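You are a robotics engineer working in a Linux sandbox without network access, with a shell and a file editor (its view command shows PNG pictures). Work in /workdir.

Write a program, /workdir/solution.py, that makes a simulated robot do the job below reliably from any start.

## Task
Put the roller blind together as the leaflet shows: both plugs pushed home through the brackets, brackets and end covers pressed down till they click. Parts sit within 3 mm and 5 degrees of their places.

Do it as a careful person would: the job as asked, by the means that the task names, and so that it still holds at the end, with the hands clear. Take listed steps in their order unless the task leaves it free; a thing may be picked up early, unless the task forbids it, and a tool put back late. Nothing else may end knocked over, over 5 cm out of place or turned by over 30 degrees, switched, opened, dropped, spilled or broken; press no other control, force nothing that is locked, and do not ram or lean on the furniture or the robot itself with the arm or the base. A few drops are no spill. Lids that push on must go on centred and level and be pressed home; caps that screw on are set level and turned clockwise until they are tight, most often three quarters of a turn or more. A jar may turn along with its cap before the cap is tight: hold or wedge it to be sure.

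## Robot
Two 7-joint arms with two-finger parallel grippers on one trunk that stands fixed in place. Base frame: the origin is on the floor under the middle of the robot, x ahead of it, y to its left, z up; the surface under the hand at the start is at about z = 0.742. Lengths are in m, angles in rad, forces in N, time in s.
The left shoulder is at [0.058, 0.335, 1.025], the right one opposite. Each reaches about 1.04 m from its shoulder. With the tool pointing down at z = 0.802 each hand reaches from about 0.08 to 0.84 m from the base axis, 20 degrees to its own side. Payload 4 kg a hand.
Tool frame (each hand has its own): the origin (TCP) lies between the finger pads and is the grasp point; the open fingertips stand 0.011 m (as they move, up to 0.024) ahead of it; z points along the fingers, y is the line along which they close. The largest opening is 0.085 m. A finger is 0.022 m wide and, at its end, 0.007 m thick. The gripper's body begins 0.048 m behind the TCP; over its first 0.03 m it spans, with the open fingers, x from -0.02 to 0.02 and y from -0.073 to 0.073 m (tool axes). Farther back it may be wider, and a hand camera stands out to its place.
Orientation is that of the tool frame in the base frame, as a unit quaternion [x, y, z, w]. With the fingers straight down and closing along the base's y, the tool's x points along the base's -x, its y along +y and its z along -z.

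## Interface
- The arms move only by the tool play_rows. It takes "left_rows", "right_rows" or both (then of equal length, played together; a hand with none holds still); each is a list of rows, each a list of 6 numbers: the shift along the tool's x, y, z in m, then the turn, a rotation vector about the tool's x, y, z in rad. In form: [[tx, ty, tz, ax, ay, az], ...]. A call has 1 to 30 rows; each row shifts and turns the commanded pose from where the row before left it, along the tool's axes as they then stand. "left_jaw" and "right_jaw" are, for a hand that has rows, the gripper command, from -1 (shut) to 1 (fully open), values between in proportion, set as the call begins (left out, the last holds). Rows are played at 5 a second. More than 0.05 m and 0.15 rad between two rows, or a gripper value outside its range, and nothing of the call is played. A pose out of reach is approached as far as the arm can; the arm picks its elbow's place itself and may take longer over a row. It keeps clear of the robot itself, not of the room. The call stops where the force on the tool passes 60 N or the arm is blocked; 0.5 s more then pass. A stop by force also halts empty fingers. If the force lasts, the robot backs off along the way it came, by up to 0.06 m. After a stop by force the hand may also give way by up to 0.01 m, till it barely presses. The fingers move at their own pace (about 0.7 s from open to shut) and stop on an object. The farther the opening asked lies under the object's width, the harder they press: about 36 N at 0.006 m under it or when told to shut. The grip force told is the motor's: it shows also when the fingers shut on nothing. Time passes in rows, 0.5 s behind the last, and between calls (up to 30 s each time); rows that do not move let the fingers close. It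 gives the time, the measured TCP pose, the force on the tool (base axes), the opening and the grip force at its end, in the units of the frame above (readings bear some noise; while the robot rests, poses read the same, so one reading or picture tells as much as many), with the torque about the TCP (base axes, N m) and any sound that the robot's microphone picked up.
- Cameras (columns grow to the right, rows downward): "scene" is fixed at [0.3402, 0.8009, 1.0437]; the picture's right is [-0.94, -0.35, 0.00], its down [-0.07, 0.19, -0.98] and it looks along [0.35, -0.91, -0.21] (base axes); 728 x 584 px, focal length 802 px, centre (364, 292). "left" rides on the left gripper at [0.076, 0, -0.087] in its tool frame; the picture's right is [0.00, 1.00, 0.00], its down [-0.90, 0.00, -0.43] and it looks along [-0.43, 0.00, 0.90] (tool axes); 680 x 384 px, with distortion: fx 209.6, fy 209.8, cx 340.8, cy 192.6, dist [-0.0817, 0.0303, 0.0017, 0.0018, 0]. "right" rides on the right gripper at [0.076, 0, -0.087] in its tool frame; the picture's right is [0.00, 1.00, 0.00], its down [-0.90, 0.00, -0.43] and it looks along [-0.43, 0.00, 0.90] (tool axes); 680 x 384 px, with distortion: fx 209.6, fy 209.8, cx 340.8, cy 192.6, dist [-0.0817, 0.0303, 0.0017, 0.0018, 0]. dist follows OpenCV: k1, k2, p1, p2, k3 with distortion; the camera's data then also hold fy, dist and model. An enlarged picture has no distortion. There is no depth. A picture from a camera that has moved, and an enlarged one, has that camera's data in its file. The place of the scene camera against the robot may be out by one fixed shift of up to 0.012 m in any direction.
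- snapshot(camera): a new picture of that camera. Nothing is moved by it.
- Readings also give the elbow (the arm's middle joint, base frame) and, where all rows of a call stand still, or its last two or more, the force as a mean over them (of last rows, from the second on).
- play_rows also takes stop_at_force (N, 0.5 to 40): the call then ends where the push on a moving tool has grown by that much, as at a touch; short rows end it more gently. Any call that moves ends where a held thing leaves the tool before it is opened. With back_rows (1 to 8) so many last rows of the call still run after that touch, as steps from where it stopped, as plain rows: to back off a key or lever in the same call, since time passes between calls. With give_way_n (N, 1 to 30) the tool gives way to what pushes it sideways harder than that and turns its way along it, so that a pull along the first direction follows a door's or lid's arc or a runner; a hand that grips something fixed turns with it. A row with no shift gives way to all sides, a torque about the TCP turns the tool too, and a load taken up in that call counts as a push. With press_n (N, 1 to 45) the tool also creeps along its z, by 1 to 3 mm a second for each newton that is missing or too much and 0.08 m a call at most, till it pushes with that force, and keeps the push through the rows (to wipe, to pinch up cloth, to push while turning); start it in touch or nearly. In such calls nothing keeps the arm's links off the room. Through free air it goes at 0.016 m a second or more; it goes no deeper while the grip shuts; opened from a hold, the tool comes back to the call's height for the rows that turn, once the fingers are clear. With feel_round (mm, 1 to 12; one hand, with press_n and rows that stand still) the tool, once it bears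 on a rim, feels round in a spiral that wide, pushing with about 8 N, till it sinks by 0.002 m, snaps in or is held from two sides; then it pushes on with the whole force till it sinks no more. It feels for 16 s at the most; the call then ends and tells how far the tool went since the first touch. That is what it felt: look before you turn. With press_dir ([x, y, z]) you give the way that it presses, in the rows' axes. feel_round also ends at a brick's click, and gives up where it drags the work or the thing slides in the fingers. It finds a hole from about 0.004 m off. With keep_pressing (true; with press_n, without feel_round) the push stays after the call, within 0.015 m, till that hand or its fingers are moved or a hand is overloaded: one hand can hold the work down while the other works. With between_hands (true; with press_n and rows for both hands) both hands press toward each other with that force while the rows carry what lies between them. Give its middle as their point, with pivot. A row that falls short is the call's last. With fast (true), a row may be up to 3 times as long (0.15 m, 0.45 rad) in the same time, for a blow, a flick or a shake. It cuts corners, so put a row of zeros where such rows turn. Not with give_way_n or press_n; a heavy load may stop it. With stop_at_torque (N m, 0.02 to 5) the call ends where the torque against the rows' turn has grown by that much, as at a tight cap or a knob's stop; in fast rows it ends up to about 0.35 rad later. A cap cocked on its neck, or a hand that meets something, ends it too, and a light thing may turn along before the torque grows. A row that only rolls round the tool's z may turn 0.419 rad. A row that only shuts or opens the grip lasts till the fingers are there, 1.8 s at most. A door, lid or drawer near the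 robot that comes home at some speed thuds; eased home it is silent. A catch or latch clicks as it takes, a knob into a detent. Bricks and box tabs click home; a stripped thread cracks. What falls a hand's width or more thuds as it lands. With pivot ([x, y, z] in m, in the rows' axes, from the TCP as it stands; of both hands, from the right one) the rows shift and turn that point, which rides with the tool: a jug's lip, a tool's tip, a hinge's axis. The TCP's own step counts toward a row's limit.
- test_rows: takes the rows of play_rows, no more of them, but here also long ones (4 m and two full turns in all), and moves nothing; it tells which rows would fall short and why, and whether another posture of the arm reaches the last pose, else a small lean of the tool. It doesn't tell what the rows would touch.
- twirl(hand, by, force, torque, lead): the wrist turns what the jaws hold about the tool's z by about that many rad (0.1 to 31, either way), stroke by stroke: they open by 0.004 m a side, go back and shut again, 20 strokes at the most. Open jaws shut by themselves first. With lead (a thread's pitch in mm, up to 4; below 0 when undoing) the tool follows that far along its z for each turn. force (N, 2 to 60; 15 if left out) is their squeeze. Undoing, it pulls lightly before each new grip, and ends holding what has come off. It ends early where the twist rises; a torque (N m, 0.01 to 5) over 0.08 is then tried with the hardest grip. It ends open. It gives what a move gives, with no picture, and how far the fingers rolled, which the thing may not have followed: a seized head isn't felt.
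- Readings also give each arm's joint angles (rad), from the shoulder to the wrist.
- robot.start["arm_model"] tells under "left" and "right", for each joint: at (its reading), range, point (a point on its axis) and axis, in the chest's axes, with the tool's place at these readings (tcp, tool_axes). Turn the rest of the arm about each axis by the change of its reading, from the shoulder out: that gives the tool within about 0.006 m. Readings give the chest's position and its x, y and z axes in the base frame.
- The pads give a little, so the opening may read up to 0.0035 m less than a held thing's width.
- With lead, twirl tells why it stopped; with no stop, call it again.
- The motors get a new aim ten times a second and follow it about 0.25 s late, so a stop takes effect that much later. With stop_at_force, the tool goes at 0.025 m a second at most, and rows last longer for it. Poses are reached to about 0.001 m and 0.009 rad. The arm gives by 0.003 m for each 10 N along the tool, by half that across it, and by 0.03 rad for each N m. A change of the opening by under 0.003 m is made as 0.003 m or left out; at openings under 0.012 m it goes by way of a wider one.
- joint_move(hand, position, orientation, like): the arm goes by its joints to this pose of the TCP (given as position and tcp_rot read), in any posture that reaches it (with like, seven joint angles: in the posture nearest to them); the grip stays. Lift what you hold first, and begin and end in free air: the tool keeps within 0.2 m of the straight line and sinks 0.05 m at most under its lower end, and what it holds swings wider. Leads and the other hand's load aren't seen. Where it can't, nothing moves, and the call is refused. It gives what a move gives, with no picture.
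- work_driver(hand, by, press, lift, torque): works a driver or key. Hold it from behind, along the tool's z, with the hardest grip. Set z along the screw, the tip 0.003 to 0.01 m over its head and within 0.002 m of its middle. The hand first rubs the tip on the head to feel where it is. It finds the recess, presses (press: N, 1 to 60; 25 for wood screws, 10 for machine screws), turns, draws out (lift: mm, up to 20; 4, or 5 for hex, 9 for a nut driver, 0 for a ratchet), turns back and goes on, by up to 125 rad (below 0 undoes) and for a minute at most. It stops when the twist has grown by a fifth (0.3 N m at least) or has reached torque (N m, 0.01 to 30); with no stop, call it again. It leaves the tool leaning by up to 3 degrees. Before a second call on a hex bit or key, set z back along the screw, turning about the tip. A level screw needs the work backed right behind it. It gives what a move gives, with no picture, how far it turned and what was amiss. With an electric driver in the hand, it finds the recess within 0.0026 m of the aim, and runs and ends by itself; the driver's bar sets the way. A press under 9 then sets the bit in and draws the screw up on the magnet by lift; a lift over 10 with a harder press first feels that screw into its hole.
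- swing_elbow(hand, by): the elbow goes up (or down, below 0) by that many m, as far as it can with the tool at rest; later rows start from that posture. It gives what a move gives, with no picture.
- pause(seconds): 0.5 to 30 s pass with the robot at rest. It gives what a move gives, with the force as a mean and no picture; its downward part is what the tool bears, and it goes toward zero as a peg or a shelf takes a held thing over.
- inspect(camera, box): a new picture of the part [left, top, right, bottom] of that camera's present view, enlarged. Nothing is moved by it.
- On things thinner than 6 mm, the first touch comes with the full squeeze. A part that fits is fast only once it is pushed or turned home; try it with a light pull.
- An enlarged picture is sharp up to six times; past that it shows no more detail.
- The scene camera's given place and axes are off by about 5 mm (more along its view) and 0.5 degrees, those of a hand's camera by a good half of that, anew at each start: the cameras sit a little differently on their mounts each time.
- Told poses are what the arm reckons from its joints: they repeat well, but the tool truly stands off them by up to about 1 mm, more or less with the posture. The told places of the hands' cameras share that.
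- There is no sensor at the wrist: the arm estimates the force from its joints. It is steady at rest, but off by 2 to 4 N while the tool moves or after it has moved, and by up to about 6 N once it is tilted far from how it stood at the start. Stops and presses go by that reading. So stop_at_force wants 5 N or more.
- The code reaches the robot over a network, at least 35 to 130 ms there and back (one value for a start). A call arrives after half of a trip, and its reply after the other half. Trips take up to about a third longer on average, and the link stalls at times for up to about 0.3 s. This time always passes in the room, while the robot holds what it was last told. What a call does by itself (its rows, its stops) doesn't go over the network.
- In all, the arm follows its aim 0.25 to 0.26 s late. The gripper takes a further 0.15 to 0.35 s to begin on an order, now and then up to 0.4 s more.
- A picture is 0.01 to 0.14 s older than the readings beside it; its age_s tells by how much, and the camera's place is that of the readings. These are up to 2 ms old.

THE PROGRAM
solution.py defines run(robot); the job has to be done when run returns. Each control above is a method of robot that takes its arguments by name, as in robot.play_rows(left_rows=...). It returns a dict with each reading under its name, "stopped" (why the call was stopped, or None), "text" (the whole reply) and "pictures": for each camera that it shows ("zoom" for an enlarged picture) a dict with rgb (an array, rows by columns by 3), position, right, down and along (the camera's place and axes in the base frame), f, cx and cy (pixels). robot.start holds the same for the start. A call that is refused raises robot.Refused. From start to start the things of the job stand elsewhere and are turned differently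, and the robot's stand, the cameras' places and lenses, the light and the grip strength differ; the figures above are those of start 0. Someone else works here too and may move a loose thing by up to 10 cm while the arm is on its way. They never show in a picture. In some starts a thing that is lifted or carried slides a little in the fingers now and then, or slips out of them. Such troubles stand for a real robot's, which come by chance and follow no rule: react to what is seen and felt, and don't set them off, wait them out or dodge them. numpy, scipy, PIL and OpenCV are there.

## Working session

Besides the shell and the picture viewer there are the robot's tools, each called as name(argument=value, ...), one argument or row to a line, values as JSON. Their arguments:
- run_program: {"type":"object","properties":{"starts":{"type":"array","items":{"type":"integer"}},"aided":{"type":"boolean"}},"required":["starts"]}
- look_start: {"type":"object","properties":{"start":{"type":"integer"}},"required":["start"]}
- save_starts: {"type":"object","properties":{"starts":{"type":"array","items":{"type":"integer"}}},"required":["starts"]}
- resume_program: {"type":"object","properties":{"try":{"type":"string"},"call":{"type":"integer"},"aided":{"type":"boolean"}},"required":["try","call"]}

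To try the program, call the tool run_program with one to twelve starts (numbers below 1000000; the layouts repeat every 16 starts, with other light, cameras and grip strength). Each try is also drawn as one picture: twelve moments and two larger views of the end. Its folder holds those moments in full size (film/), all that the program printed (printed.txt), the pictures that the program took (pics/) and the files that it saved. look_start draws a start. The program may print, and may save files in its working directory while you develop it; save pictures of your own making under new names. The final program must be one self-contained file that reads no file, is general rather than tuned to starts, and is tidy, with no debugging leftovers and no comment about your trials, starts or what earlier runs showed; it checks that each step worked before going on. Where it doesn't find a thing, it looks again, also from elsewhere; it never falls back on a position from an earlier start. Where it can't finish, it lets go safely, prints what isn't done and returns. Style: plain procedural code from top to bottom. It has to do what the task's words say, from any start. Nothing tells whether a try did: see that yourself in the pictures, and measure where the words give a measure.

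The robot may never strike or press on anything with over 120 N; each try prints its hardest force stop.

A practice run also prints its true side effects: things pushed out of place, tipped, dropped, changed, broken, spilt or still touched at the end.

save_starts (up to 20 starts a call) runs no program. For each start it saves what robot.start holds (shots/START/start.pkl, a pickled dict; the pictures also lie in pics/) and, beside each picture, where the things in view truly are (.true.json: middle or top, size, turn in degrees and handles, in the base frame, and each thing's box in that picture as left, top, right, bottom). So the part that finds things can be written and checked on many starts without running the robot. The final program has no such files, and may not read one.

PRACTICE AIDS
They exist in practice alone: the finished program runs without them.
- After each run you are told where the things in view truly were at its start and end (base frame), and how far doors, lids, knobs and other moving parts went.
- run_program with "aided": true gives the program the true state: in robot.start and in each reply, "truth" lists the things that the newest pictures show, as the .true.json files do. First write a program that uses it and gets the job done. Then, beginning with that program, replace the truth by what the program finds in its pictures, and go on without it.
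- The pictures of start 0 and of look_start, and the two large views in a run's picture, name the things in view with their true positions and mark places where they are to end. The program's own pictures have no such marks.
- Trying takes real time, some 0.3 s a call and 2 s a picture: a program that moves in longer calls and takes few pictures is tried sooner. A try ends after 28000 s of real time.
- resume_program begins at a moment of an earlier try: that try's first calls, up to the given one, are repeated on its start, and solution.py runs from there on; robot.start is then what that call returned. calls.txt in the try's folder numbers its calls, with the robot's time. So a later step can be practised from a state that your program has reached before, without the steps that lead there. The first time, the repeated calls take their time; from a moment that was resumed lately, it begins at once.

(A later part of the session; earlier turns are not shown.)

```bash
cd /workdir && cat src/f_handle.py
```

```text
# ---------------------------------------------------------------- taking parts up and putting them down

def easiest(hand, name, pose, held, opening, obstacles):
    """The cost and the pose of the easiest of a part's twins for a hand that holds it as held."""
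    poses = [pose @ twin for twin in KINDS[name].twins]
    costs = [effort(hand, twin @ inv(held), opening, obstacles) for twin in poses]
    return min(costs), poses[int(np.argmin(costs))]


def holds_at(name, pose, obstacles, options):
    """For each option (hand, grasp) that can hold a part at a pose: the cost and the part's twin."""
    found = {key: easiest(key[0], name, pose, inv(KINDS[name].grasps[key[1]].pose), KINDS[name].grasps[key[1]].opening, obstacles)
             for key in options}
    return {key: value for key, value in found.items() if value[0] < np.inf}


def free_spots(part):
    """Bare places with room for a part, and their costs. They lie among the places where the table has borne something."""
    blobs, _ = ndimage.label(~state.bare)
    distance = np.linalg.norm(MAP - centre(part)[:2], axis=2)
    own = np.isin(blobs, np.setdiff1d(blobs[distance < 0.02], blobs[distance > 0.075]))
    room = ndimage.distance_transform_edt(state.bare | own) * CELL
    hull = cv2.convexHull(np.float32(state.borne)[:, :2].copy())
    places, room, distance = (each[::5, ::5][room[::5, ::5] > KINDS[part.name].radius] for each in (MAP, room, distance))
    outside = np.array([-cv2.pointPolygonTest(hull, place.tolist(), True) for place in places])
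    costs = 40 * np.maximum(0.05 - room, 0) + distance + 10 * np.maximum(outside, 0)
    return [(on_table(places)[k], costs[k]) for k in np.argsort(costs) if outside[k] < 0.03][:70]


def fitting_hands(name, end):
    return ["left" if end == LEFT_END else "right"] if "plug" in name else HANDS


def lay_options(part, end, obstacles):
    """Poses on the table, each with the cost of taking the part from there to its seat, the cheapest first."""
    name, spots = part.name, free_spots(part)
    options = [(hand, k) for hand in fitting_hands(name, end) for k, grasp in enumerate(KINDS[name].grasps) if grasp.seats]
    at_seat = holds_at(name, state.rail @ seat_of(name, end), obstacles, options)
    found = []
    for way in (way for way in KINDS[name].rests if way.lay):
        for (place, crowding), yaw in itertools.product(spots, np.arange(0, way.turn, 30 * DEG)):
            pose = resting(way, place, yaw)
            costs = [cost + at_seat[key][0] for key, (cost, _) in holds_at(name, pose, obstacles, at_seat).items()]
            if costs:
                found.append(Record(cost=min(costs) + crowding, pose=pose, way=way))
    return sorted(found, key=lambda option: option.cost)


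def plan_pick(part, end):
    """Chooses hand and grasp: one that seats the part, or one that lays it down to be taken again."""
    name, kind, obstacles = part.name, KINDS[part.name], known_points(but=part)
    at_pick = holds_at(name, part.pose, obstacles, itertools.product(HANDS, range(len(kind.grasps))))
    direct = [key for key in at_pick if key[0] in fitting_hands(name, end) and kind.grasps[key[1]].seats]
    at_seat = holds_at(name, state.rail @ seat_of(name, end), obstacles, direct)
    plans = [(at_pick[key][0] + cost, key, None) for key, (cost, _) in at_seat.items()]
    if at_pick and min([plan[0] for plan in plans], default=np.inf) > min(cost for cost, _ in at_pick.values()) + 2.0:
        for option in lay_options(part, end, obstacles)[:200]:
            plans += [(at_pick[key][0] + 0.5 * cost + option.cost + 1.0, key, option)
                      for key, (cost, _) in holds_at(name, option.pose, obstacles, at_pick).items()]
    if not plans:
        raise Failed(f"the {name} is out of reach")
    cost, (hand, k), lay = min(plans, key=lambda plan: plan[0])
    note('plan', name, hand, k, 'cost %.2f pick %.2f' % (cost, at_pick[hand, k][0]), lay and show(lay.pose))
    return Record(hand=hand, grasp=kind.grasps[k], twin=inv(part.pose) @ at_pick[hand, k][1], lay=lay)


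def look_at_part(hand, part, margin):
    """A view of a loose part that knows what may hide it."""
    view = look(hand, centre(part), KINDS[part.name].radius + margin)
    view.hiders += [(assembly().solids, state.rail, MM)] + [(other.form.solids, other.pose, MM) for other in loose_parts() if other is not part]
    return view


def refind(part, hand, start):
    """Corrects a loose part's pose by a close look. Tells the share of its edges that were found."""
    view = look_at_part(hand, part, 0.02)
    loose = [10 * MM, 10 * MM, 3 * MM if part.name == "roller" else 0.6 * MM, DEG, DEG, 15 * DEG]
    seen = max((fit([body(part.form, part.pose, loose)], [view], reach) for reach in (start, 3 * start)), key=lambda item: item.share)
    note('refind', part.name, hand, '%.2f' % seen.share, dd(seen.pose, part.pose), true_off(part.name, seen)); dump('refind', view, [seen])
    if seen.share > 0.55:
        part.pose = seen.pose
    return seen.share


def examine(part, hand):
    """Looks from three sides for a part that may lean on something or lie on it. Tells the share of its edges that were found."""
    kind, place, views = KINDS[part.name], centre(part), []
    for _ in range(3):
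        sights = np.reshape([unit(view.told[:3, 3] - place) for view in views], (-1, 3))
        go_to_see(hand, place, 0.22 + kind.radius,
                  lambda eye: 2 * abs(unit(eye - place)[2] - 0.85) + 8 * np.sum(np.maximum(sights @ unit(eye - place) - 0.65, 0)))
        views.append(look_at_part(hand, part, 0.06))
        add_edge_maps(views[-1])
    places = likely_places(kind, views, np.linalg.norm(MAP - place[:2], axis=2) < 0.03 * stride(kind))
    lifted = np.vstack([places + lift * MM * Z for lift in (0, 6, 12)])
    found = search(kind, kind.rests, views, places, 3)
    for item in found:
        item.merit *= 1.1
    found += search(kind, kind.leanings, views, lifted, 5, LEANING)
    seen = max(found, key=lambda item: item.merit, default=Record(merit=0))
    if seen.merit < 0.25:
        return 0
    note('examine', part.name, '%.2f %.2f' % (seen.share, seen.merit), show(seen.pose), true_off(part.name, seen)); [dump('examine', view, [seen]) for view in views]
    part.form, part.pose = seen.form, seen.pose
    return seen.share


def confirmed_part(name, end):
    """The loose part of a kind that is nearest to an end of the rail, once a slanted close look has shown it."""
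    while state.found.get(name):
        part = max(state.found[name][:wanted(name)], key=lambda part: (part.merit > 0.3, end * apply(inv(state.rail), centre(part))[0]))
        place = centre(part)
        hand = "left" if place[1] > 0.1 else "right"
        park(OTHER[hand])
        slant = 0.0 if name == "roller" else 0.45
        go_to_see(hand, place, 0.19 + KINDS[name].radius,
                  lambda eye: 2 * abs(unit(eye - place)[2] - 0.85) + 3 * abs(abs(unit(eye - place) @ part.pose[:3, 0]) - slant))
        if refind(part, hand, 3 * MM) > 0.72 or examine(part, hand) > 0.62:
            return part
        state.refuted.append((name, place))
        state.found[name] = [other for other in state.found[name] if other is not part and other.rank > 0.3]
    raise Failed(f"no {name} is to be seen")


def close_on(hand, goal, grasp, name):
    """Lowers the open fingers to a pose and shuts them on a part."""
    glide(hand, shifted(goal, 0.045 * Z))
    for _ in range(2):
        if glide(hand, goal, 0.005, stop_at_force=10):
            break
    told('down', hand, goal)
    state.mishaps[hand].append(goal)
    if apart(tool(hand), goal)[0] > 4 * MM:
        raise Failed(f"the fingers met something over the {name}")
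    jaws(hand, 0)
    told('grip', hand, goal)
    if not -4 * MM < gap(hand) - grasp.width < 2 * MM:
        jaws(hand, grasp.opening)
        raise Failed(f"the fingers missed the {name}")
    state.mishaps[hand].pop()


def pick(part, plan):
    hand, grasp = plan.hand, plan.grasp
    park(OTHER[hand])
    rise(hand)
    jaws(hand, grasp.opening)
    goal = part.pose @ plan.twin @ grasp.pose
    travel(hand, shifted(goal, 0.06 * Z), goal)
    if refind(part, hand, 2 * MM) < 0.55:
        raise Failed(f"the {part.name} is not where it was")
    goal = part.pose @ plan.twin @ grasp.pose
    close_on(hand, goal, grasp, part.name)
    held = inv(tool(hand)) @ part.pose @ plan.twin
    held[1, 3] -= (held @ grasp.pose)[1, 3]
    state.grip = Record(hand=hand, name=part.name, form=KINDS[part.name].form, held=held, grasp=grasp, taken_at=goal)
    state.found[part.name] = [other for other in state.found[part.name] if other is not part]
    state.placed = False
    glide(hand, shifted(goal, 0.02 * Z), 0.005)
    rise(hand)


def release():
    grip, state.grip = state.grip, None
    state.last_seen[grip.name] = tool(grip.hand)[:3, 3]
    jaws(grip.hand, grip.grasp.opening)


def lay_down(goal):
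    """Lowers the tool toward a pose till the held part bears on the table, and lets go."""
    hand = state.grip.hand
    travel(hand, shifted(goal, 0.035 * Z), goal)
    for _ in range(2):
        if glide(hand, shifted(goal, -7 * MM * Z), 1.5 * MM, stop_at_force=6) and goal is not state.grip.taken_at:
            state.mishaps[hand].append(goal)
            raise Failed(f"nothing bears the {state.grip.name}")
        if tool(hand)[2, 3] < goal[2, 3] + 2 * MM:
            break
    told('laid', hand, goal)
    glide(hand, shifted(tool(hand), 0.5 * MM * Z))
    release()
    rise(hand)


def fetch(part, end):
    """Ends with a part in a grasp in which it can be fitted."""
    for _ in range(3):
        plan = plan_pick(part, end)
        pick(part, plan)
        if plan.lay is None:
            return
        held = state.grip.held
        lay_down(easiest(plan.hand, part.name, plan.lay.pose, held, plan.grasp.opening, known_points())[1] @ inv(held))
        part = Record(name=part.name, form=plan.lay.way.form, pose=plan.lay.pose)
        if refind(part, plan.hand, 3 * MM) < 0.62:
            raise Failed(f"the {part.name} did not stay where it was laid")
    raise Failed(f"the {part.name} can't be taken the right way")


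def free_hands():
    """Lifts both hands off whatever they touch. A carried part is put back where it was taken."""
    for hand in sorted(HANDS, key=holds):
        if not holds(hand) and state.reading[f"{hand}_grip_force"] > 3 and gap(hand) > 2 * MM:
            jaws(hand, min(gap(hand) + 0.02, WIDEST))
        rise(hand)
    if state.grip is not None:
        park(OTHER[state.grip.hand])
        lay_down(state.grip.taken_at)
```

```bash
cd /workdir && cat src/g_steps.py; cat dev/dbg.py; cat dev/build.py; cat dev/lg.sh
```

```text
# ---------------------------------------------------------------- fitting the parts

IN_HAND = [3 * MM, 0.6 * MM, 3 * MM, DEG, 6 * DEG, DEG]
RAIL_PLAY = [4 * MM, 4 * MM, 0.8 * MM, 0.02 * DEG, 0.02 * DEG, 0.7 * DEG]
SLIDES = (0, 3, -3, 6, -6, 9, -9)


def work_spot(name, end):
    """The point that has to be seen while a part goes in, in the base frame."""
    along, height = {"bracket": (SLOT, 0.02), "roller": (SLOT - 0.01, 0.04), "cover": (SLOT + 0.006, 0.05)}.get(name, (SLOT + 0.02, AXIS))
    return apply(state.rail, (end * along, 0, height))


def bring_helper(end):
    """Brings the free hand's camera to where it sees the held part and its seat across the holding hand's view."""
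    grip = state.grip
    spot, holder = work_spot(grip.name, end), tool(grip.hand)
    own_sight = unit(apply(holder, CAMERA[:3, 3]) - spot)
    points = apply(holder @ grip.held, grip.form.points[::10])
    points = apply(inv(holder), points[np.linalg.norm(points - spot, axis=1) < 0.09])
    solids = [brick(*box) for box in hand_boxes(gap(grip.hand))]
    telling = {"bracket": (X, 0.5), "roller": (Y, 0.75), "cover": (Y, 0.8)}.get(grip.name, (Y, 0.7))

    def dislike(eye):
        sight = unit(eye - spot)
        return (4 * hidden(points, apply(inv(holder), eye), solids, 3 * MM).mean() + 2 * (sight @ own_sight) ** 2
                + 3 * max(telling[1] - abs(sight @ state.rail[:3, :3] @ telling[0]), 0))

    go_to_see(OTHER[grip.hand], spot, 0.27, dislike)


def fit_with_assembly(guesses, views, start, slides):
    """Fits a part along with the assembly: first the assembly from places along the rail, then each guess of the part."""
    form = assembly()

    def attempt(guess, pose):
        bodies = [Record(**vars(guess)), body(form, frame((*pose[:2, 3], state.table + RAIL_HEIGHT), level(pose)[:3, :3]), RAIL_PLAY)]
        fit(bodies, views, start)
        return bodies

    best = max((attempt(guesses[0], state.rail @ frame(slide * MM * X)) for slide in slides), key=lambda bodies: bodies[1].share)
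    best = max([best] + [attempt(guess, best[1].pose) for guess in guesses[1:]], key=lambda bodies: bodies[0].share + bodies[1].share)
    for view in views: dump('fit', view, best)
    note('fit %.2f %.2f' % (best[0].share, best[1].share), 'rail', dd(best[1].pose, state.rail), truth_line(*best))
    if best[1].share < 0.55:
        raise Failed("the rail is not where it was")
    state.rail = best[1].pose
    return best[0]


def measure(end, widely):
    """Finds how the part lies in the hand and where the assembly is, from both hands' cameras."""
    grip = state.grip
    spot, holder = work_spot(grip.name, end), tool(grip.hand)
    long = grip.name == "roller"
    views = [look(grip.hand, holder[:3, 3] if long else spot, 0.1 if long else 0.05), look(OTHER[grip.hand], spot, 0.06)]
    slips = [SAME] + [frame(-drop * MM * holder[2, :3], rot(turn * DEG * Y)) for drop, turn in ((4, 0), (8, 0), (0, 7), (0, -7)) if widely]
    guesses = [body(grip.form, holder @ slip @ grip.held, IN_HAND, holder[:3, :3]) for slip in slips]
    part = fit_with_assembly(guesses, views, (2.5 if widely else 1.2) * MM, SLIDES if widely else SLIDES[:1])
    note('held', dd(inv(holder) @ part.pose, grip.held))
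    if part.share < 0.5 or abs(gap(grip.hand) - grip.grasp.width) > 4 * MM:
        raise Failed(f"the {grip.name} has shifted in the fingers")
    grip.held = inv(holder) @ part.pose


def over_seat(seat, offset):
    """The tool pose that holds the part at an offset from its seat, both in the rail's frame."""
    pose = state.rail @ shifted(seat, offset)
    if "plug" in state.grip.name or state.grip.name == "roller":
        across = pose[:3, :3].T @ state.grip.level @ state.grip.held[:3, 1]
        pose = pose @ frame(axes=rot(np.arctan2(across[2], across[1]) * X))
    return pose @ inv(state.grip.held)


def approach(name, end, entry):
    """Carries the held part to where it enters, an offset from its seat. Gives the seat's twin that it aims at."""
    grip = state.grip
    cost, pose = easiest(grip.hand, name, state.rail @ seat_of(name, end), grip.held, grip.grasp.opening, known_points())
    if cost == np.inf:
        raise Failed(f"the {name} can't be fitted as it is held")
    seat, grip.level = inv(state.rail) @ pose, (pose @ inv(grip.held))[:3, :3]
    clear = entry + 0.015 * unit(entry) + 0.006 * Z
    park(OTHER[grip.hand])
    travel(grip.hand, over_seat(seat, clear), pose @ inv(grip.held))
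    bring_helper(end or -SIDE[OTHER[grip.hand]])
    measure(end or -SIDE[OTHER[grip.hand]], True)
    return seat


def align(seat, end, entry):
    """Brings the held part exactly to where it enters."""
    grip = state.grip
    for attempt in range(4):
        goal = over_seat(seat, entry)
        glide(grip.hand, goal, 0.01)
        settle(grip.hand, goal)
        measure(end or -SIDE[OTHER[grip.hand]], attempt == 0)
        if apart(goal, over_seat(seat, entry))[0] < 0.8 * MM:
            break
    settle(grip.hand, over_seat(seat, entry))


def short_of(seat):
    """Where the held part is against its seat, in the rail's axes."""
    return (inv(state.rail) @ tool(state.grip.hand) @ state.grip.held)[:3, 3] - seat[:3, 3]


def nudge(hand, by, step=0.01, **options):
    """Moves the tool by a step given in the rail's axes."""
    return glide(hand, shifted(aim(hand), state.rail[:3, :3] @ by), step, **options)


def press(hand, direction, newtons, rows=(STILL,) * 8, **options):
    """Presses along a direction given in the rail's axes."""
    way = tool(hand)[:3, :3].T @ state.rail[:3, :3] @ direction
    play(hand, list(rows), press_n=newtons, press_dir=way.tolist(), **options)
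    state.aim[hand] = tool(hand)
    told('press %d' % newtons, hand)


def lower(seat, aside=np.zeros(3)):
    """Lowers the held part toward its seat till it bears on something. Tells how high over the seat it is."""
    hand = state.grip.hand
    for _ in range(3):
        before = short_of(seat)[2]
        done = glide(hand, aim(hand) @ inv(tool(hand)) @ over_seat(seat, aside), 1.2 * MM, stop_at_force=7)
        told('lowered', hand); note(short_of(seat) * 1e3)
        if done or short_of(seat)[2] > before - 0.7 * MM:
            break
    return short_of(seat)[2]


def press_till_click(hand, forces):
    """Presses down harder and harder. Tells whether something clicked."""
    clicks = state.clicks
    for newtons in forces:
        if state.clicks == clicks:
            press(hand, -Z, newtons)
    press(hand, -Z, 2)
    return state.clicks > clicks


def easiest_pose(hand, poses, opening):
    """The easiest of some tool poses given in the rail's frame."""
    obstacles = known_points()
    return min((state.rail @ pose for pose in poses), key=lambda pose: effort(hand, pose, opening, obstacles))


def press_down(name, end):
    """Presses on the top of a part with the shut fingertips. Tells whether it clicked."""
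    hand = "right" if end == RIGHT_END else "left"
    top = apply(seat_of(name, end), (KINDS[name].form.points[:, 2].max() + 0.02) * Z)
    rise(hand)
    park(OTHER[hand])
    jaws(hand, 0)
    goal = easiest_pose(hand, [frame(top, upright(yaw, lean, HALF / 2)) @ frame(-fingertip(0) * Z)
                               for yaw in (0, HALF) for lean in (0, 0.2)], 0.0)
    travel(hand, goal)
    nudge(hand, -0.02 * Z, 1.2 * MM, stop_at_force=7)
    told('tip touch', hand, goal)
    clicked = press_till_click(hand, (20, 32, 45))
    nudge(hand, 0.05 * Z)
    return clicked


def find_at_seat(name, end):
    """Looks from two places for a part at its seat. Gives it with its shift from there, in the rail's axes, and its turn."""
    seat, views = seat_of(name, end), []
    hand = "right" if end == RIGHT_END else "left"
    spot = apply(state.rail, (-SIDE[hand] * SLOT, 0, AXIS))
    rise(hand)
    park(OTHER[hand])
    jaws(hand, WIDEST)
    for side in unit(np.array([(0.15 * SIDE[hand], -0.8, 0.6), (-0.35 * SIDE[hand], 0.35, 0.85)])):
        go_to_see(hand, spot, 0.22, lambda eye: 6 - 6 * unit(eye - spot) @ state.rail[:3, :3] @ side)
        views.append(look(hand, spot, 0.055))
    outward, most = (end * X, KINDS[name].form.points[:, 0].max()) if "plug" in name else (Z, 0.01)
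    guesses = [body(KINDS[name].form, state.rail @ shifted(seat, by * outward), [3 * MM] * 3 + [3 * DEG] * 3) for by in np.arange(0, most, 4 * MM)]
    part = fit_with_assembly(guesses, views, 2.5 * MM, SLIDES)
    note('off seat', dd(inv(state.rail) @ part.pose, seat), 'clicks', state.clicks)
    if part.share < 0.55:
        state.placed = False
        raise Failed(f"the {name} is not to be seen at its place")
    part.name, part.shift, part.turn = name, (inv(state.rail) @ part.pose - seat)[:3, 3], apart(part.pose, state.rail @ seat)[1]
    return part


def leave_placed(height):
    hand = state.grip.hand
    release()
    state.placed = True
    nudge(hand, height * Z)


def place_bracket(end):
    hand, entry = state.grip.hand, 0.012 * Z
    seat = approach("bracket", end, entry)
    for _ in range(3):
        align(seat, end, entry)
        lower(seat)
        state.clicked = press_till_click(hand, (10, 16, 24) if short_of(seat)[2] < 3 * MM else (10, 16))
        note(short_of(seat) * 1e3)
        if state.clicked or short_of(seat)[2] < 3 * MM:
            return leave_placed(0.06)
        nudge(hand, 1.3 * entry - short_of(seat))
    raise Failed("the bracket doesn't go into its slot")


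def place_roller(end):
    hand, entry = state.grip.hand, 0.042 * Z
    seat = approach("roller", end, entry)
    for _ in range(3):
        align(seat, end, entry)
        if lower(seat) < 3 * MM:
            return leave_placed(0.08)
        nudge(hand, 1.1 * entry - short_of(seat), 0.004)
    raise Failed("the roller doesn't go between the brackets")


def over_roller(hand, end):
    """Brings the open hand over the middle of the fitted roller, leaning toward an end. Gives the pose in which it grips."""
    middle, grasp = seat_of("roller", 0) @ (SAME if end == LEFT_END else TURNED), KINDS["roller"].grasps[0]
    goal = easiest_pose(hand, [middle @ roll @ frame(axes=rot(lean * DEG * Y)) @ grasp.pose for roll in ROLLS for lean in (20, 35)], grasp.opening)
    rise(hand)
    jaws(hand, grasp.opening)
    travel(hand, shifted(goal, 0.05 * Z), goal)
    return goal


def drive_plug(hand, end, to_go, axis, swing):
    """Pushes a gripped plug in against the other hand, which holds the roller, and lets go of both.
    The plug sits tight, so it is turned to and fro meanwhile, about an axis of the rail."""
    other, start = OTHER[hand], tool(hand)

    def span():
        return end * (tool(hand) - tool(other))[:3, 3] @ state.rail[:3, 0]

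    at_home = span() - to_go
    pivot = apply(inv(start) @ state.rail, (end * (SLOT + to_go), 0, AXIS)) * [1, 0, 1]
    turn = start[:3, :3].T @ state.rail[:3, :3] @ axis * swing / 4
    rows = [[0, 0, 0, *(way * turn)] for way in [0] * 4 + [1] * 4 + [-1] * 8 + [1] * 4 + [0] * 2]
    for newtons in (13, 17) + (21,) * 12:
        before = span()
        press(hand, -end * X, newtons, rows, pivot=pivot.tolist())
        note('to go %.1f' % (1e3 * (span() - at_home)), force(other))
        if span() < at_home - 3 * MM or before - span() < 0.6 * MM and newtons > 20:
            break
    press(hand, -end * X, 1, [STILL] * 15)
    state.rail = state.rail @ frame(((tool(hand) - start)[:3, 3] @ state.rail[:3, 0] + end * (to_go - max(span() - at_home, 0))) * X)
    state.grip, state.placed = None, True
    jaws(other, KINDS["roller"].grasps[0].opening)
    jaws(hand, KINDS["idle plug"].grasps[0].opening)
    nudge(hand, end * 4 * MM * X)
    nudge(hand, 0.06 * Z)


def place_plug(end):
    hand, name = state.grip.hand, state.grip.name
    entry = end * (state.grip.form.points[:, 0].max() + 3 * MM) * X
    seat = approach(name, end, entry)
    align(seat, end, entry)
    backing = over_roller(OTHER[hand], end)
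    nudge(hand, -end * 6 * MM * X, 1.2 * MM, stop_at_force=6)
    told('fed', hand); note(short_of(seat) * 1e3)
    try:
        close_on(OTHER[hand], backing, KINDS["roller"].grasps[0], "roller")
    except Failed:
        nudge(hand, end * 0.015 * X)
        raise
    nudge(OTHER[hand], (AXIS + 0.5 * MM - seat_of("roller", 0)[2, 3]) * Z)
    drive_plug(hand, end, end * short_of(seat)[0], X, 12 * DEG)


def place_cover(end):
    """The lips under the cover's top may catch on the bracket or on the plug's head; then it is shifted a little."""
    hand, entry = state.grip.hand, 0.05 * Z - end * 0.5 * MM * X
    seat = approach("cover", end, entry)
    for _ in range(3):
        align(seat, end, entry)
        for attempt, inward in enumerate((0.5, 1.5, -0.7, 2.5)):
            aside = -end * inward * MM * X
            if attempt > 0:
                settle(hand, over_seat(seat, aside + 9 * MM * Z))
            if lower(seat, aside) > 7 * MM:
                break
            state.clicked = press_till_click(hand, (12, 20, 28))
            note(short_of(seat) * 1e3)
            if state.clicked or short_of(seat)[2] < 1.8 * MM:
                return leave_placed(0.07)
        nudge(hand, (0.055 - short_of(seat)[2]) * Z, 0.004)
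    raise Failed("the cover doesn't go over the bracket")


def secure_clip(name, end):
    """Sees that a bracket or a cover sits down and has clicked. One that sits askew is taken off and set again."""
    for attempt in range(4):
        part = find_at_seat(name, end)
        if np.linalg.norm(part.shift) < 1.8 * MM and part.turn < 3.5 * DEG and (state.clicked or attempt > 1 and part.shift[2] < 0.5 * MM):
            return
        if np.linalg.norm(part.shift) < 2.8 * MM:
            state.clicked = press_down(name, end) or state.clicked
        else:
            fetch(part, end)
            PLACE[name](end)
    raise Failed(f"the {name} doesn't click home")


def secure_roller(name, end):
    part = find_at_seat(name, end)
    if np.linalg.norm(apply(inv(state.rail) @ part.pose, -SLOT * X) - apply(seat_of(name, end), -SLOT * X)) > 3 * MM:
        fetch(part, end)
        raise Failed("the roller doesn't lie in its cradle")


def secure_plug(name, end):
    """Sees that a plug's head lies against the bracket; if not, grips it again and pushes.
    If something was heard to pop meanwhile, the brackets are pressed down again."""
    hand, grasps = fitting_hands(name, end)[0], KINDS[name].grasps
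    for attempt in range(4):
        to_go = end * find_at_seat(name, end).shift[0]
        if to_go < 0.7 * MM:
            for each in (LEFT_END, RIGHT_END) if state.pops else ():
                press_down("bracket", each)
            state.pops = 0
            return
        plug = shifted(seat_of(name, end), end * to_go * X)
        goal = easiest_pose(hand, [plug @ roll @ grasp.pose for roll in ROLLS for grasp in grasps[:2]], grasps[0].opening)
        jaws(hand, grasps[0].opening)
        travel(hand, shifted(goal, 0.05 * Z), goal)
        close_on(OTHER[hand], over_roller(OTHER[hand], end), KINDS["roller"].grasps[0], "roller")
        close_on(hand, goal, grasps[0], name)
        drive_plug(hand, end, to_go, *((X, 12 * DEG) if attempt % 2 else (Z, 2.4 * DEG)))
    raise Failed(f"the {name} doesn't go home")


PLACE = {"bracket": place_bracket, "roller": place_roller, "spring plug": place_plug, "idle plug": place_plug, "cover": place_cover}
SECURE = {"bracket": secure_clip, "roller": secure_roller, "spring plug": secure_plug, "idle plug": secure_plug, "cover": secure_clip}
ATTEMPTS = 12


def do_step(name, end):
    """Fetches, places and secures a part. After a mishap it looks the table over again and tries anew."""
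    state.placed = False
    for attempt in range(ATTEMPTS):
        try:
            free_hands()
            if attempt > 0 or state.rail is None:
                survey([name] if state.found else KINDS)
            if not state.placed:
                fetch(confirmed_part(name, end), end)
                PLACE[name](end)
            SECURE[name](name, end)
            state.fitted.append((name, end))
            state.last_seen.pop(name, None)
            checkpoint()
            return True
        except (Failed, state.robot.Refused) as trouble:
            print(f"Trying again: {trouble}")
    return False


def run(robot):
    vars(state).update(robot=robot, reading=robot.start, lens=robot.start["pictures"], mount={hand: SAME for hand in HANDS},
                       table=0.742, levels={}, table_colour={}, heights=np.zeros(MAP.shape[:2]), rail=None, found={},
                       fitted=[], grip=None, placed=False, clicked=False, clicks=0, pops=0, surveys=0,
                       mishaps={hand: [] for hand in HANDS}, refuted=[], last_seen={}, borne=[])
    state.aim = {hand: tool(hand) for hand in HANDS}
    restore()
    for step in STEPS:
        if step not in state.fitted and not do_step(*step):
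            print("Not fitted:", ", ".join(name for name, _ in STEPS[len(state.fitted):]))
            break
    for finish in (free_hands, lambda: park("left"), lambda: park("right")):
        try:
            finish()
        except (Failed, robot.Refused) as trouble:
            print(trouble)

import pickle, os, warnings
warnings.filterwarnings('ignore', 'Gimbal')
np.set_printoptions(suppress=True, precision=2, linewidth=200, legacy='1.25')
_n = [0, 0]
_log = open('log.txt', 'w')
def note(*a):
    print('[%d %.0fs]' % (_n[1], state.reading['time']), *[round(x, 2) if isinstance(x, float) else x for x in a], file=_log, flush=True)
_print = print
def print(*a, **k):
    _print(*a, **k)
    if 'file' not in k: note('!!!', *a)
def show(T): return '%s %s' % (np.round(T[:3, 3] * 1e3, 1), np.round(Rotation.from_matrix(T[:3, :3]).as_euler('ZYX', degrees=True), 1))
def dd(A, B): return '%s%s' % (np.round((A[:3, 3] - B[:3, 3]) * 1e3, 1), np.round(np.degrees(rotvec(A[:3, :3] @ B[:3, :3].T)), 1))
def to_bgr(view):
    l, b, r = np.moveaxis(view.image, 2, 0); b = b / 3; r = r / 2
    m = l - b / 3
    return np.clip(np.exp(np.dstack([m + b, m - r / 2, m + r / 2])) - 12, 0, 255).astype(np.uint8)
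def dump(tag, view, items):
    im = to_bgr(view); im = np.clip(im * (125 / max(im.mean(), 60)), 0, 255).astype(np.uint8).copy()
    for k, item in enumerate(items):
        e = outline(item.form, item.pose, view, view.hiders + [(o.form.solids, o.pose, 0.3 * MM) for o in items if o is not item])
        for w in e.where:
            cv2.circle(im, (int(w[0] * 16), int(w[1] * 16)), 12, (0, 0, 255) if k == 0 else (0, 255, 255), -1, cv2.LINE_AA, 4)
    _n[0] += 1
    cv2.putText(im, '%d %s c%d %s' % (_n[0], tag, _n[1], view.hand), (4, 14), 0, 0.5, (255, 255, 255))
    cv2.imwrite('dbg_%03d_c%03d_%s.jpg' % (_n[0], _n[1], tag.replace(' ', '_')), im)
def told(tag, hand, goal=None):
    r = state.reading
    extra = [l[:70] for l in r['text'].split('\n') if not l.startswith(('left_', 'right_', 'chest', 'time', 'left joints', 'right joints'))]
    note(tag, dd(tool(hand), goal) if goal is not None else '', 'F', force(hand), 'gap', gap(hand) * 1e3, *extra)
def note_route(hand, routes):
    r = min(routes, key=lambda r: r[0])
    if r[0] > 0.02: note('RISK', hand, '%.3f' % r[0], len(r[1]), show(r[1][-1][0]), 'gap %.2f' % arm_gap(hand, r[1][-1][1]))
def note_view(hand, pose, cost):
    if cost > 3: note('VIEW', hand, '%.1f' % cost, show(pose))
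_truth = {}
def true_off(name, item):
    T = [t for t in _truth.get('all', []) if t['name'].endswith(name)]
    if not T: return ''
    d = min((centre(item) - t['centre'] for t in T), key=np.linalg.norm)
    return 'true%s' % np.round(d * 1e3, 1)
def truth_line(part, rail):
    T = _truth.get('all'); r = [t for t in T or [] if t['name'] == 'blind rail']
    if not r: return ''
    t = min(T, key=lambda t: np.linalg.norm(centre(part) - t['centre']) + (t is r[0]))
    R = rail.pose[:3, :3].T; e = R @ (rail.pose[:3, 3] - [0, 0, 0.003] - r[0]['centre']) * 1e3
    return 'ERR rail %s part %s tilt %s' % (e.round(1), (R @ (centre(part) - t['centre']) * 1e3 - e).round(1), t['tilt'])
_act = act
def act(name, **arguments):
    _n[1] += 1
    try: reply = _act(name, **arguments)
    except state.robot.Refused as e:
        note('REFUSED', name, str(e)[:100], *[np.round(v, 2) if isinstance(v, list) else v for v in arguments.values() if np.size(v) < 8], joints_of(arguments.get('hand', 'left'))); raise
    except Failed:
        note('LOST at', show(tool('left')), show(tool('right')), name, [l for l in state.reading['text'].split('\n') if l.startswith('heard') or 'stopped' in l]); raise
    if reply.get('truth'): _truth['all'] = reply['truth']
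    odd = [l for l in reply['text'].split('\n') if l.startswith('heard') or ('stopped' in l and 'as was asked' not in l) or 'short' in l]
    if odd: note('  *', name, *[l[:110] for l in odd])
    return reply
def checkpoint():
    note('CHECKPOINT', state.fitted[-1])
    keep = {k: v for k, v in vars(state).items() if k not in ('robot', 'reading')}
    keep['found'] = {n: [(p.pose, p.form is SUNK_BRACKET, p.merit) for p in ps] for n, ps in state.found.items()}
    keep['lens'] = {h: dict(state.lens[h], rgb=np.broadcast_to(np.float32(state.lens[h]['rgb'].mean()), (384, 680, 3))) for h in HANDS}
    keep['calls'] = _n[1]
    pickle.dump(keep, open('state_%d.pkl' % len(state.fitted), 'wb'))
def restore():
    if RESUME:
        import base64, zlib
        keep = pickle.loads(zlib.decompress(base64.b64decode(RESUME)))
        keep['found'] = {n: [Record(name=n, pose=p, form=SUNK_BRACKET if w else KINDS[n].form, merit=m, rank=m) for p, w, m in ps] for n, ps in keep['found'].items()}
        _n[1] = keep.pop('calls'); vars(state).update(keep)
_look = look
_looks = open('looks.pkl', 'wb')
def look(hand, point, half):
    v = _look(hand, point, half)
    meta = {k: x for k, x in vars(v).items() if k != 'image'}
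    pickle.dump(dict(call=_n[1], meta=meta, level=float(state.lens[hand]['rgb'].mean()), mount=dict(state.mount), table=state.table, rail=state.rail, fitted=list(state.fitted),
                     truth=_truth.get('all'), grip=state.grip and (state.grip.hand, state.grip.name, tool(state.grip.hand) @ state.grip.held)), _looks); _looks.flush()
    return v
_run = run
def run(robot):
    _run(robot)
    robot.snapshot(camera='left')
import sys, glob, base64, zlib, pickle, numpy as np
src = ''.join(open(f).read() for f in sorted(glob.glob('/workdir/src/[a-y]_*.py'))) + open('/workdir/dev/dbg.py').read()
r = None
if len(sys.argv) > 1:
    k = pickle.load(open(sys.argv[1], 'rb')); print('resume at call', k['calls'])
    for n in ('heights',): k[n] = k[n].astype(np.float32).round(3)
    r = base64.b64encode(zlib.compress(pickle.dumps(k), 9)).decode()
open('/workdir/solution.py', 'w').write(src + '\nRESUME = %r\n' % r)
#!/bin/bash
# usage: lg.sh run from to
awk -v a=${2:-0} -v b=${3:-99999} '{n=substr($1,2)+0; if(n>=a&&n<=b) print}' /workdir/runs/$1/log.txt | grep -v '\[\]$' | sed -e 's/array//g; s/  */ /g; s/ doubt.*//; s/; the commanded.*//; s/stopped in row \([0-9]*\) ([a-z]* hand)/stop\1/; s/the force on the tool changed.*/touch/' | cut -c1-${W:-170}
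```

```bash
cd /workdir && ls runs | tail -12; ls keep; ls keep/027_start14 | head -20; W=170 dev/lg.sh 027_start14 0 99999 | grep -E '!!!|REFUSED|LOST|plan|laid|RISK|VIEW|examine|pop|left the' | head -70
```

```text
024_start2
025_start16
025_start19
025_start20
025_start24
026_start24
027_start10
027_start11
027_start12
027_start14
027_start19
027_start24
027_start11
027_start12
027_start14
calls.txt
dbg_001_c047_refind.jpg
dbg_002_c051_refind.jpg
dbg_003_c075_refind.jpg
dbg_004_c079_refind.jpg
dbg_005_c091_fit.jpg
dbg_006_c091_fit.jpg
dbg_007_c118_refind.jpg
dbg_008_c122_refind.jpg
dbg_009_c134_fit.jpg
dbg_010_c134_fit.jpg
dbg_011_c141_fit.jpg
dbg_012_c141_fit.jpg
dbg_013_c159_fit.jpg
dbg_014_c159_fit.jpg
dbg_015_c161_refind.jpg
dbg_016_c169_refind.jpg
dbg_017_c178_refind.jpg
dbg_018_c185_examine.jpg
dbg_019_c185_examine.jpg
[47 158s] plan bracket left 10 cost 0.28 pick 0.20 None
[58 179s] * joint_move stopped (left hand): the held thing left the tool
[59 180s] !!! Trying again: the bracket slipped out of the fingers
[75 246s] plan bracket left 10 cost 0.20 pick 0.12 None
[91 277s] !!! Trying again: the rail is not where it was
[97 301s] laid [ 0.4 0.1 -0.2][0. 0.1 0.1] F [ 2.5 -0.1 -1.3] gap 43.5 stop28: touch
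[118 361s] plan bracket left 10 cost 0.20 pick 0.12 None
[185 538s] examine bracket 0.79 0.53 [636.5 303.9 749.7] [ -2.1 -64.5 62.6] true[-0.7 -0.1 1.3]
[185 538s] !!! Trying again: the bracket is out of reach
[206 634s] !!! Trying again: no bracket is to be seen
[229 724s] examine bracket 0.78 0.54 [636.7 303.8 749.6] [ -1.9 -64.5 62.3] true[-0.5 -0.1 1.3]
[229 724s] !!! Trying again: the bracket is out of reach
[250 814s] !!! Trying again: no bracket is to be seen
[272 903s] examine bracket 0.92 0.33 [513.4 30.9 758.1] [ 21.3 26.8 -79.2] true[-120.7 -239.7 9.2]
[272 903s] !!! Trying again: the bracket is out of reach
[293 997s] !!! Trying again: no bracket is to be seen
[317 1093s] examine bracket 0.78 0.54 [636.5 303.8 749.5] [ -2. -64.7 62.3] true[-0.7 -0.2 1.2]
[317 1093s] !!! Trying again: the bracket is out of reach
[339 1179s] !!! Trying again: no bracket is to be seen
[360 1257s] !!! Trying again: no bracket is to be seen
[383 1351s] examine bracket 0.79 0.56 [636.5 303.9 749.4] [ -1.9 -64.7 62.3] true[-0.8 -0.1 1. ]
[383 1351s] !!! Trying again: the bracket is out of reach
[404 1434s] !!! Trying again: no bracket is to be seen
[428 1534s] examine bracket 0.78 0.55 [636.7 303.8 749.2] [ -2.1 -64.8 62.5] true[-0.6 -0.1 0.8]
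[428 1534s] !!! Trying again: the bracket is out of reach
[428 1534s] !!! Not fitted: bracket, roller, spring plug, idle plug, cover, cover
```

```bash
cd /workdir && grep -h "left the\|LOST" runs/*/log.txt | cut -c1-330 | head -20; cat dev/off.py
```

```text
[181 388s]   * play_rows stopped in row 5 (left hand): the held thing left the tool; the commanded pose is now the measured one
[208 466s]   * play_rows stopped in row 2 (left hand): the held thing left the tool; the commanded pose is now the measured one
[181 388s]   * play_rows stopped in row 5 (left hand): the held thing left the tool; the commanded pose is now the measured one
[208 470s]   * play_rows stopped in row 2 (left hand): the held thing left the tool; the commanded pose is now the measured one
[25 71s]   * play_rows stopped in row 7 (left hand): the held thing left the tool; the commanded pose is now the measured one
[51 142s]   * play_rows heard: thud stopped in row 4 (left hand): the held thing left the tool; the commanded pose is now the measured one
[76 212s]   * play_rows heard: thud stopped in row 6 (left hand): the held thing left the tool; the commanded pose is now the measured one
[10 33s]   * play_rows stopped in row 7 (left hand): the held thing left the tool; the commanded pose is now the measured one
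[34 80s]   * play_rows stopped in row 7 (left hand): the held thing left the tool; the commanded pose is now the measured one
[138 298s]   * play_rows stopped in row 5 (right hand): the held thing left the tool; the commanded pose is now the measured one
[163 377s]   * play_rows stopped in row 5 (right hand): the held thing left the tool; the commanded pose is now the measured one
[289 667s]   * joint_move heard: thud stopped (right hand): the held thing left the tool; the commanded pose is now the measured one
[372 886s]   * play_rows stopped in row 6 (left hand): the held thing left the tool; the commanded pose is now the measured one
[401 974s]   * play_rows heard: thud stopped in row 3 (left hand): the held thing left the tool; the commanded pose is now the measured one
[178 420s]   * play_rows stopped in row 2 (left hand): the held thing left the tool; the commanded pose is now the measured one
[179 426s] LOST at [530.5 364.1 873.4] [  90.5    0.  -170.2] [ 300.2 -570.2  983.2] [  0.1  -8.9 180. ] joint_move []
[350 829s]   * joint_move heard: thud stopped (left hand): the held thing left the tool; the commanded pose is now the measured one
[351 832s] LOST at [449.7  63.5 978.1] [  1.2  -4.6 179.7] [ 300.2 -569.7  988.4] [  0.   -8.7 179.9] joint_move []
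[449 1082s]   * play_rows stopped in row 6 (right hand): the held thing left the tool; the commanded pose is now the measured one
[450 1083s] LOST at [299.9 569.9 987.6] [ -0.1  -8.5 179.9] [ 786.3 -149.1  877.6] [ 42.  -52.3 179.9] play_rows []
exec(open('/workdir/dev/vis.py').read())
import os, time
_src = open('/workdir/dev/dbg.py').read()
exec(_src[_src.index('def show'):_src.index('def told')].replace("cv2.imwrite('dbg_%03d_c%03d_%s.jpg' % (_n[0], _n[1], tag.replace(' ', '_')), im)", "return im"))
_n = [0, 0]
def note(*a): print(*a)
def true_off(*a): return ''
def load_run(run):
    out = {}; f = open('/workdir/runs/%s/looks.pkl' % run, 'rb')
    while True:
        try: d = pickle.load(f)
        except EOFError: break
        out[d['call']] = d
    pics = sorted(glob.glob('/workdir/runs/%s/pics/*_zoom.png' % run), key=lambda p: int(os.path.basename(p).split('_')[0]))
    for d, p in zip(out.values(), pics[-len(out):]): d['pic'] = p
    state.lens = {d['meta']['hand']: dict(rgb=np.float32([d['level']])) for d in out.values()}
    return out
def get_view(d):
    v = Record(**d['meta'])
    v.image = make_view(v.hand, dict(rgb=cv2.imread(d['pic'])[:, :, ::-1], right=X, down=Y, along=Z, position=X, f=1, cx=0, cy=0), []).image
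    state.mount, state.table, state.rail, state.fitted = dict(d['mount']), d['table'], d['rail'], d['fitted']
    return v
```

```bash
cd /workdir && for r in 027_start10 027_start11 027_start12 027_start19 027_start24 026_start24 025_start16 025_start20; do echo == $r; grep -E "to go|pop|off seat|CHECKPOINT" runs/$r/log.txt | awk '/CHECKPOINT \(.roller/{on=1} /CHECKPOINT \(.idle/{on=0} on' | sed -E 's/^\[[0-9]+ [0-9]+s\] //; s/to go ([-0-9.]+).*/\1/; s/.*heard: ([a-z]+).*/<\1>/; s/off seat \[ *([-0-9.]+).*/(off \1)/; s/CHECKPOINT.*/|/' | tr '\n' ' '; echo; done
```

```text
== 027_start10
| 37.2 3.5 -1.4 <pop> <pop> -1.7 (off 0.1) | 23.0 15.6 -0.3 -2.4 -2.2 (off 0.) 
== 027_start11
| 23.4 -0.4 -1.1 <pop> <pop> -1.4 (off 0.6) | 12.4 -0.8 -1.4 (off -0.) 
== 027_start12
| 33.8 -1.2 -1.7 (off 0.) | 19.9 7.2 -2.7 -3.0 (off 0.1) 
== 027_start19
| 31.5 -1.5 -2.4 -2.7 (off 0.3) | 3.5 -1.5 -2.9 -3.6 (off 0.2) 
== 027_start24
| 32.6 2.9 -2.1 <pop> <pop> -2.8 -4.0 (off 0.) | 11.0 -1.1 -1.9 -2.3 (off 0.1) 
== 026_start24

== 025_start16
| 12.9 <pop> <pop> -1.6 -2.4 -2.8 (off -0.2) | 6.6 -1.3 -1.3 (off 0.) 
== 025_start20
| 
```

```bash
cd /workdir && for r in 027_start10 027_start11 027_start12 027_start19 027_start24; do echo == $r; W=150 dev/lg.sh $r | grep -E "RISK|VIEW|CHECKP"; done
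```

```text
== 027_start10
[87 241s] CHECKPOINT ('bracket', -1)
[101 269s] VIEW right 4.0 [428.2 126.8 949. ] [ 41.5 0.3 -160.4]
[101 269s] RISK right 0.093 1 [428.2 126.8 949. ] [ 41.5 0.3 -160.4] gap 0.13
[124 302s] RISK left 0.098 1 [300. 570. 988.3] [ 0. -8.6 180. ] gap 0.44
[131 323s] CHECKPOINT ('bracket', 1)
[168 398s] CHECKPOINT ('roller', 0)
[261 612s] CHECKPOINT ('spring plug', -1)
[320 739s] CHECKPOINT ('idle plug', 1)
[367 863s] CHECKPOINT ('cover', -1)
[390 918s] VIEW right 4.9 [314.4 65.6 877. ] [ 68.3 -35.5 167. ]
[390 918s] RISK right 0.092 2 [314.4 65.6 878.3] [ 68.3 -35.5 167. ] gap 0.19
[422 983s] CHECKPOINT ('cover', 1)
== 027_start11
[58 200s] VIEW right 4.2 [582.6 184.6 858.9] [ 91.7 -35.5 -167. ]
[58 200s] RISK right 0.033 2 [575.5 177.5 889. ] [ 91.7 -35.5 -167. ] gap 0.17
[82 236s] RISK right 0.029 1 [ 300. -570. 999.] [ 0. -8.6 180. ] gap 0.53
[88 250s] CHECKPOINT ('bracket', -1)
[133 332s] CHECKPOINT ('bracket', 1)
[280 532s] RISK right 0.030 1 [ 300. -570. 999.] [ 0. -8.6 180. ] gap 0.67
[285 560s] RISK right 0.035 2 [310.4 113.8 889. ] [ 88.5 -0. -170.5] gap 0.32
[401 695s] RISK right 0.046 2 [ 300. -570. 999.] [ 0. -8.6 180. ] gap 0.67
[407 715s] CHECKPOINT ('roller', 0)
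[421 747s] RISK right 0.050 2 [354.9 109.2 891.6] [171.4 33.8 167.6] gap 0.20
[454 817s] RISK right 0.034 2 [ 300. -570. 999.] [ 0. -8.6 180. ] gap 0.67
[481 890s] CHECKPOINT ('spring plug', -1)
[536 1008s] CHECKPOINT ('idle plug', 1)
[564 1080s] RISK right 0.055 3 [500.2 1.1 889. ] [ 59.8 0.4 -179.8] gap 0.55
[577 1106s] VIEW left 3.8 [527.5 398.2 858.7] [-44.6 -13.8 147.5]
[602 1150s] RISK right 0.038 1 [ 300. -570. 999.] [ 0. -8.6 180. ] gap 0.67
[608 1170s] CHECKPOINT ('cover', -1)
[637 1249s] RISK right 0.036 3 [ 540.2 -119.4 889. ] [ 59.6 0.5 -179.8] gap 0.65
[650 1273s] VIEW left 3.1 [555.2 -9.5 855.3] [-64.6 -13.8 147.5]
[738 1477s] VIEW left 3.3 [554. -8.4 856.7] [-64.6 -13.8 147.5]
[769 1538s] CHECKPOINT ('cover', 1)
== 027_start12
[92 236s] CHECKPOINT ('bracket', -1)
[160 409s] CHECKPOINT ('bracket', 1)
[200 494s] CHECKPOINT ('roller', 0)
[256 610s] CHECKPOINT ('spring plug', -1)
[315 743s] CHECKPOINT ('idle plug', 1)
[405 976s] VIEW right 3.6 [451.4 193.8 845.4] [ -55.4 -13.8 -147.5]
[433 1039s] CHECKPOINT ('cover', -1)
[440 1058s] RISK right 0.023 2 [ 784.3 -151.5 877.7] [ 41.9 -51.9 179.7] gap 0.67
[511 1241s] CHECKPOINT ('cover', 1)
== 027_start19
[82 226s] CHECKPOINT ('bracket', -1)
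[127 304s] CHECKPOINT ('bracket', 1)
[181 401s] CHECKPOINT ('roller', 0)
[238 525s] CHECKPOINT ('spring plug', -1)
[294 649s] CHECKPOINT ('idle plug', 1)
[362 811s] CHECKPOINT ('cover', -1)
[430 962s] CHECKPOINT ('cover', 1)
== 027_start24
[89 247s] CHECKPOINT ('bracket', -1)
[103 274s] VIEW right 3.0 [533.9 89.4 937.4] [156.2 -13.4 166.2]
[120 301s] RISK left 0.113 1 [300. 570. 994.4] [ 0. -8.6 180. ] gap 0.52
[125 318s] CHECKPOINT ('bracket', 1)
[168 421s] CHECKPOINT ('roller', 0)
[182 450s] RISK right 0.030 3 [380.6 266.9 884.4] [142.2 -7. 119.3] gap 0.20
[245 604s] CHECKPOINT ('spring plug', -1)
[303 723s] CHECKPOINT ('idle plug', 1)
[337 818s] RISK right 0.036 3 [378.9 250.4 891.2] [142.2 -7. 119.3] gap 0.20
[362 865s] RISK right 0.031 2 [ 300. -570. 994.4] [ 0. -8.6 180. ] gap 0.67
[369 890s] CHECKPOINT ('cover', -1)
[426 1002s] CHECKPOINT ('cover', 1)
```

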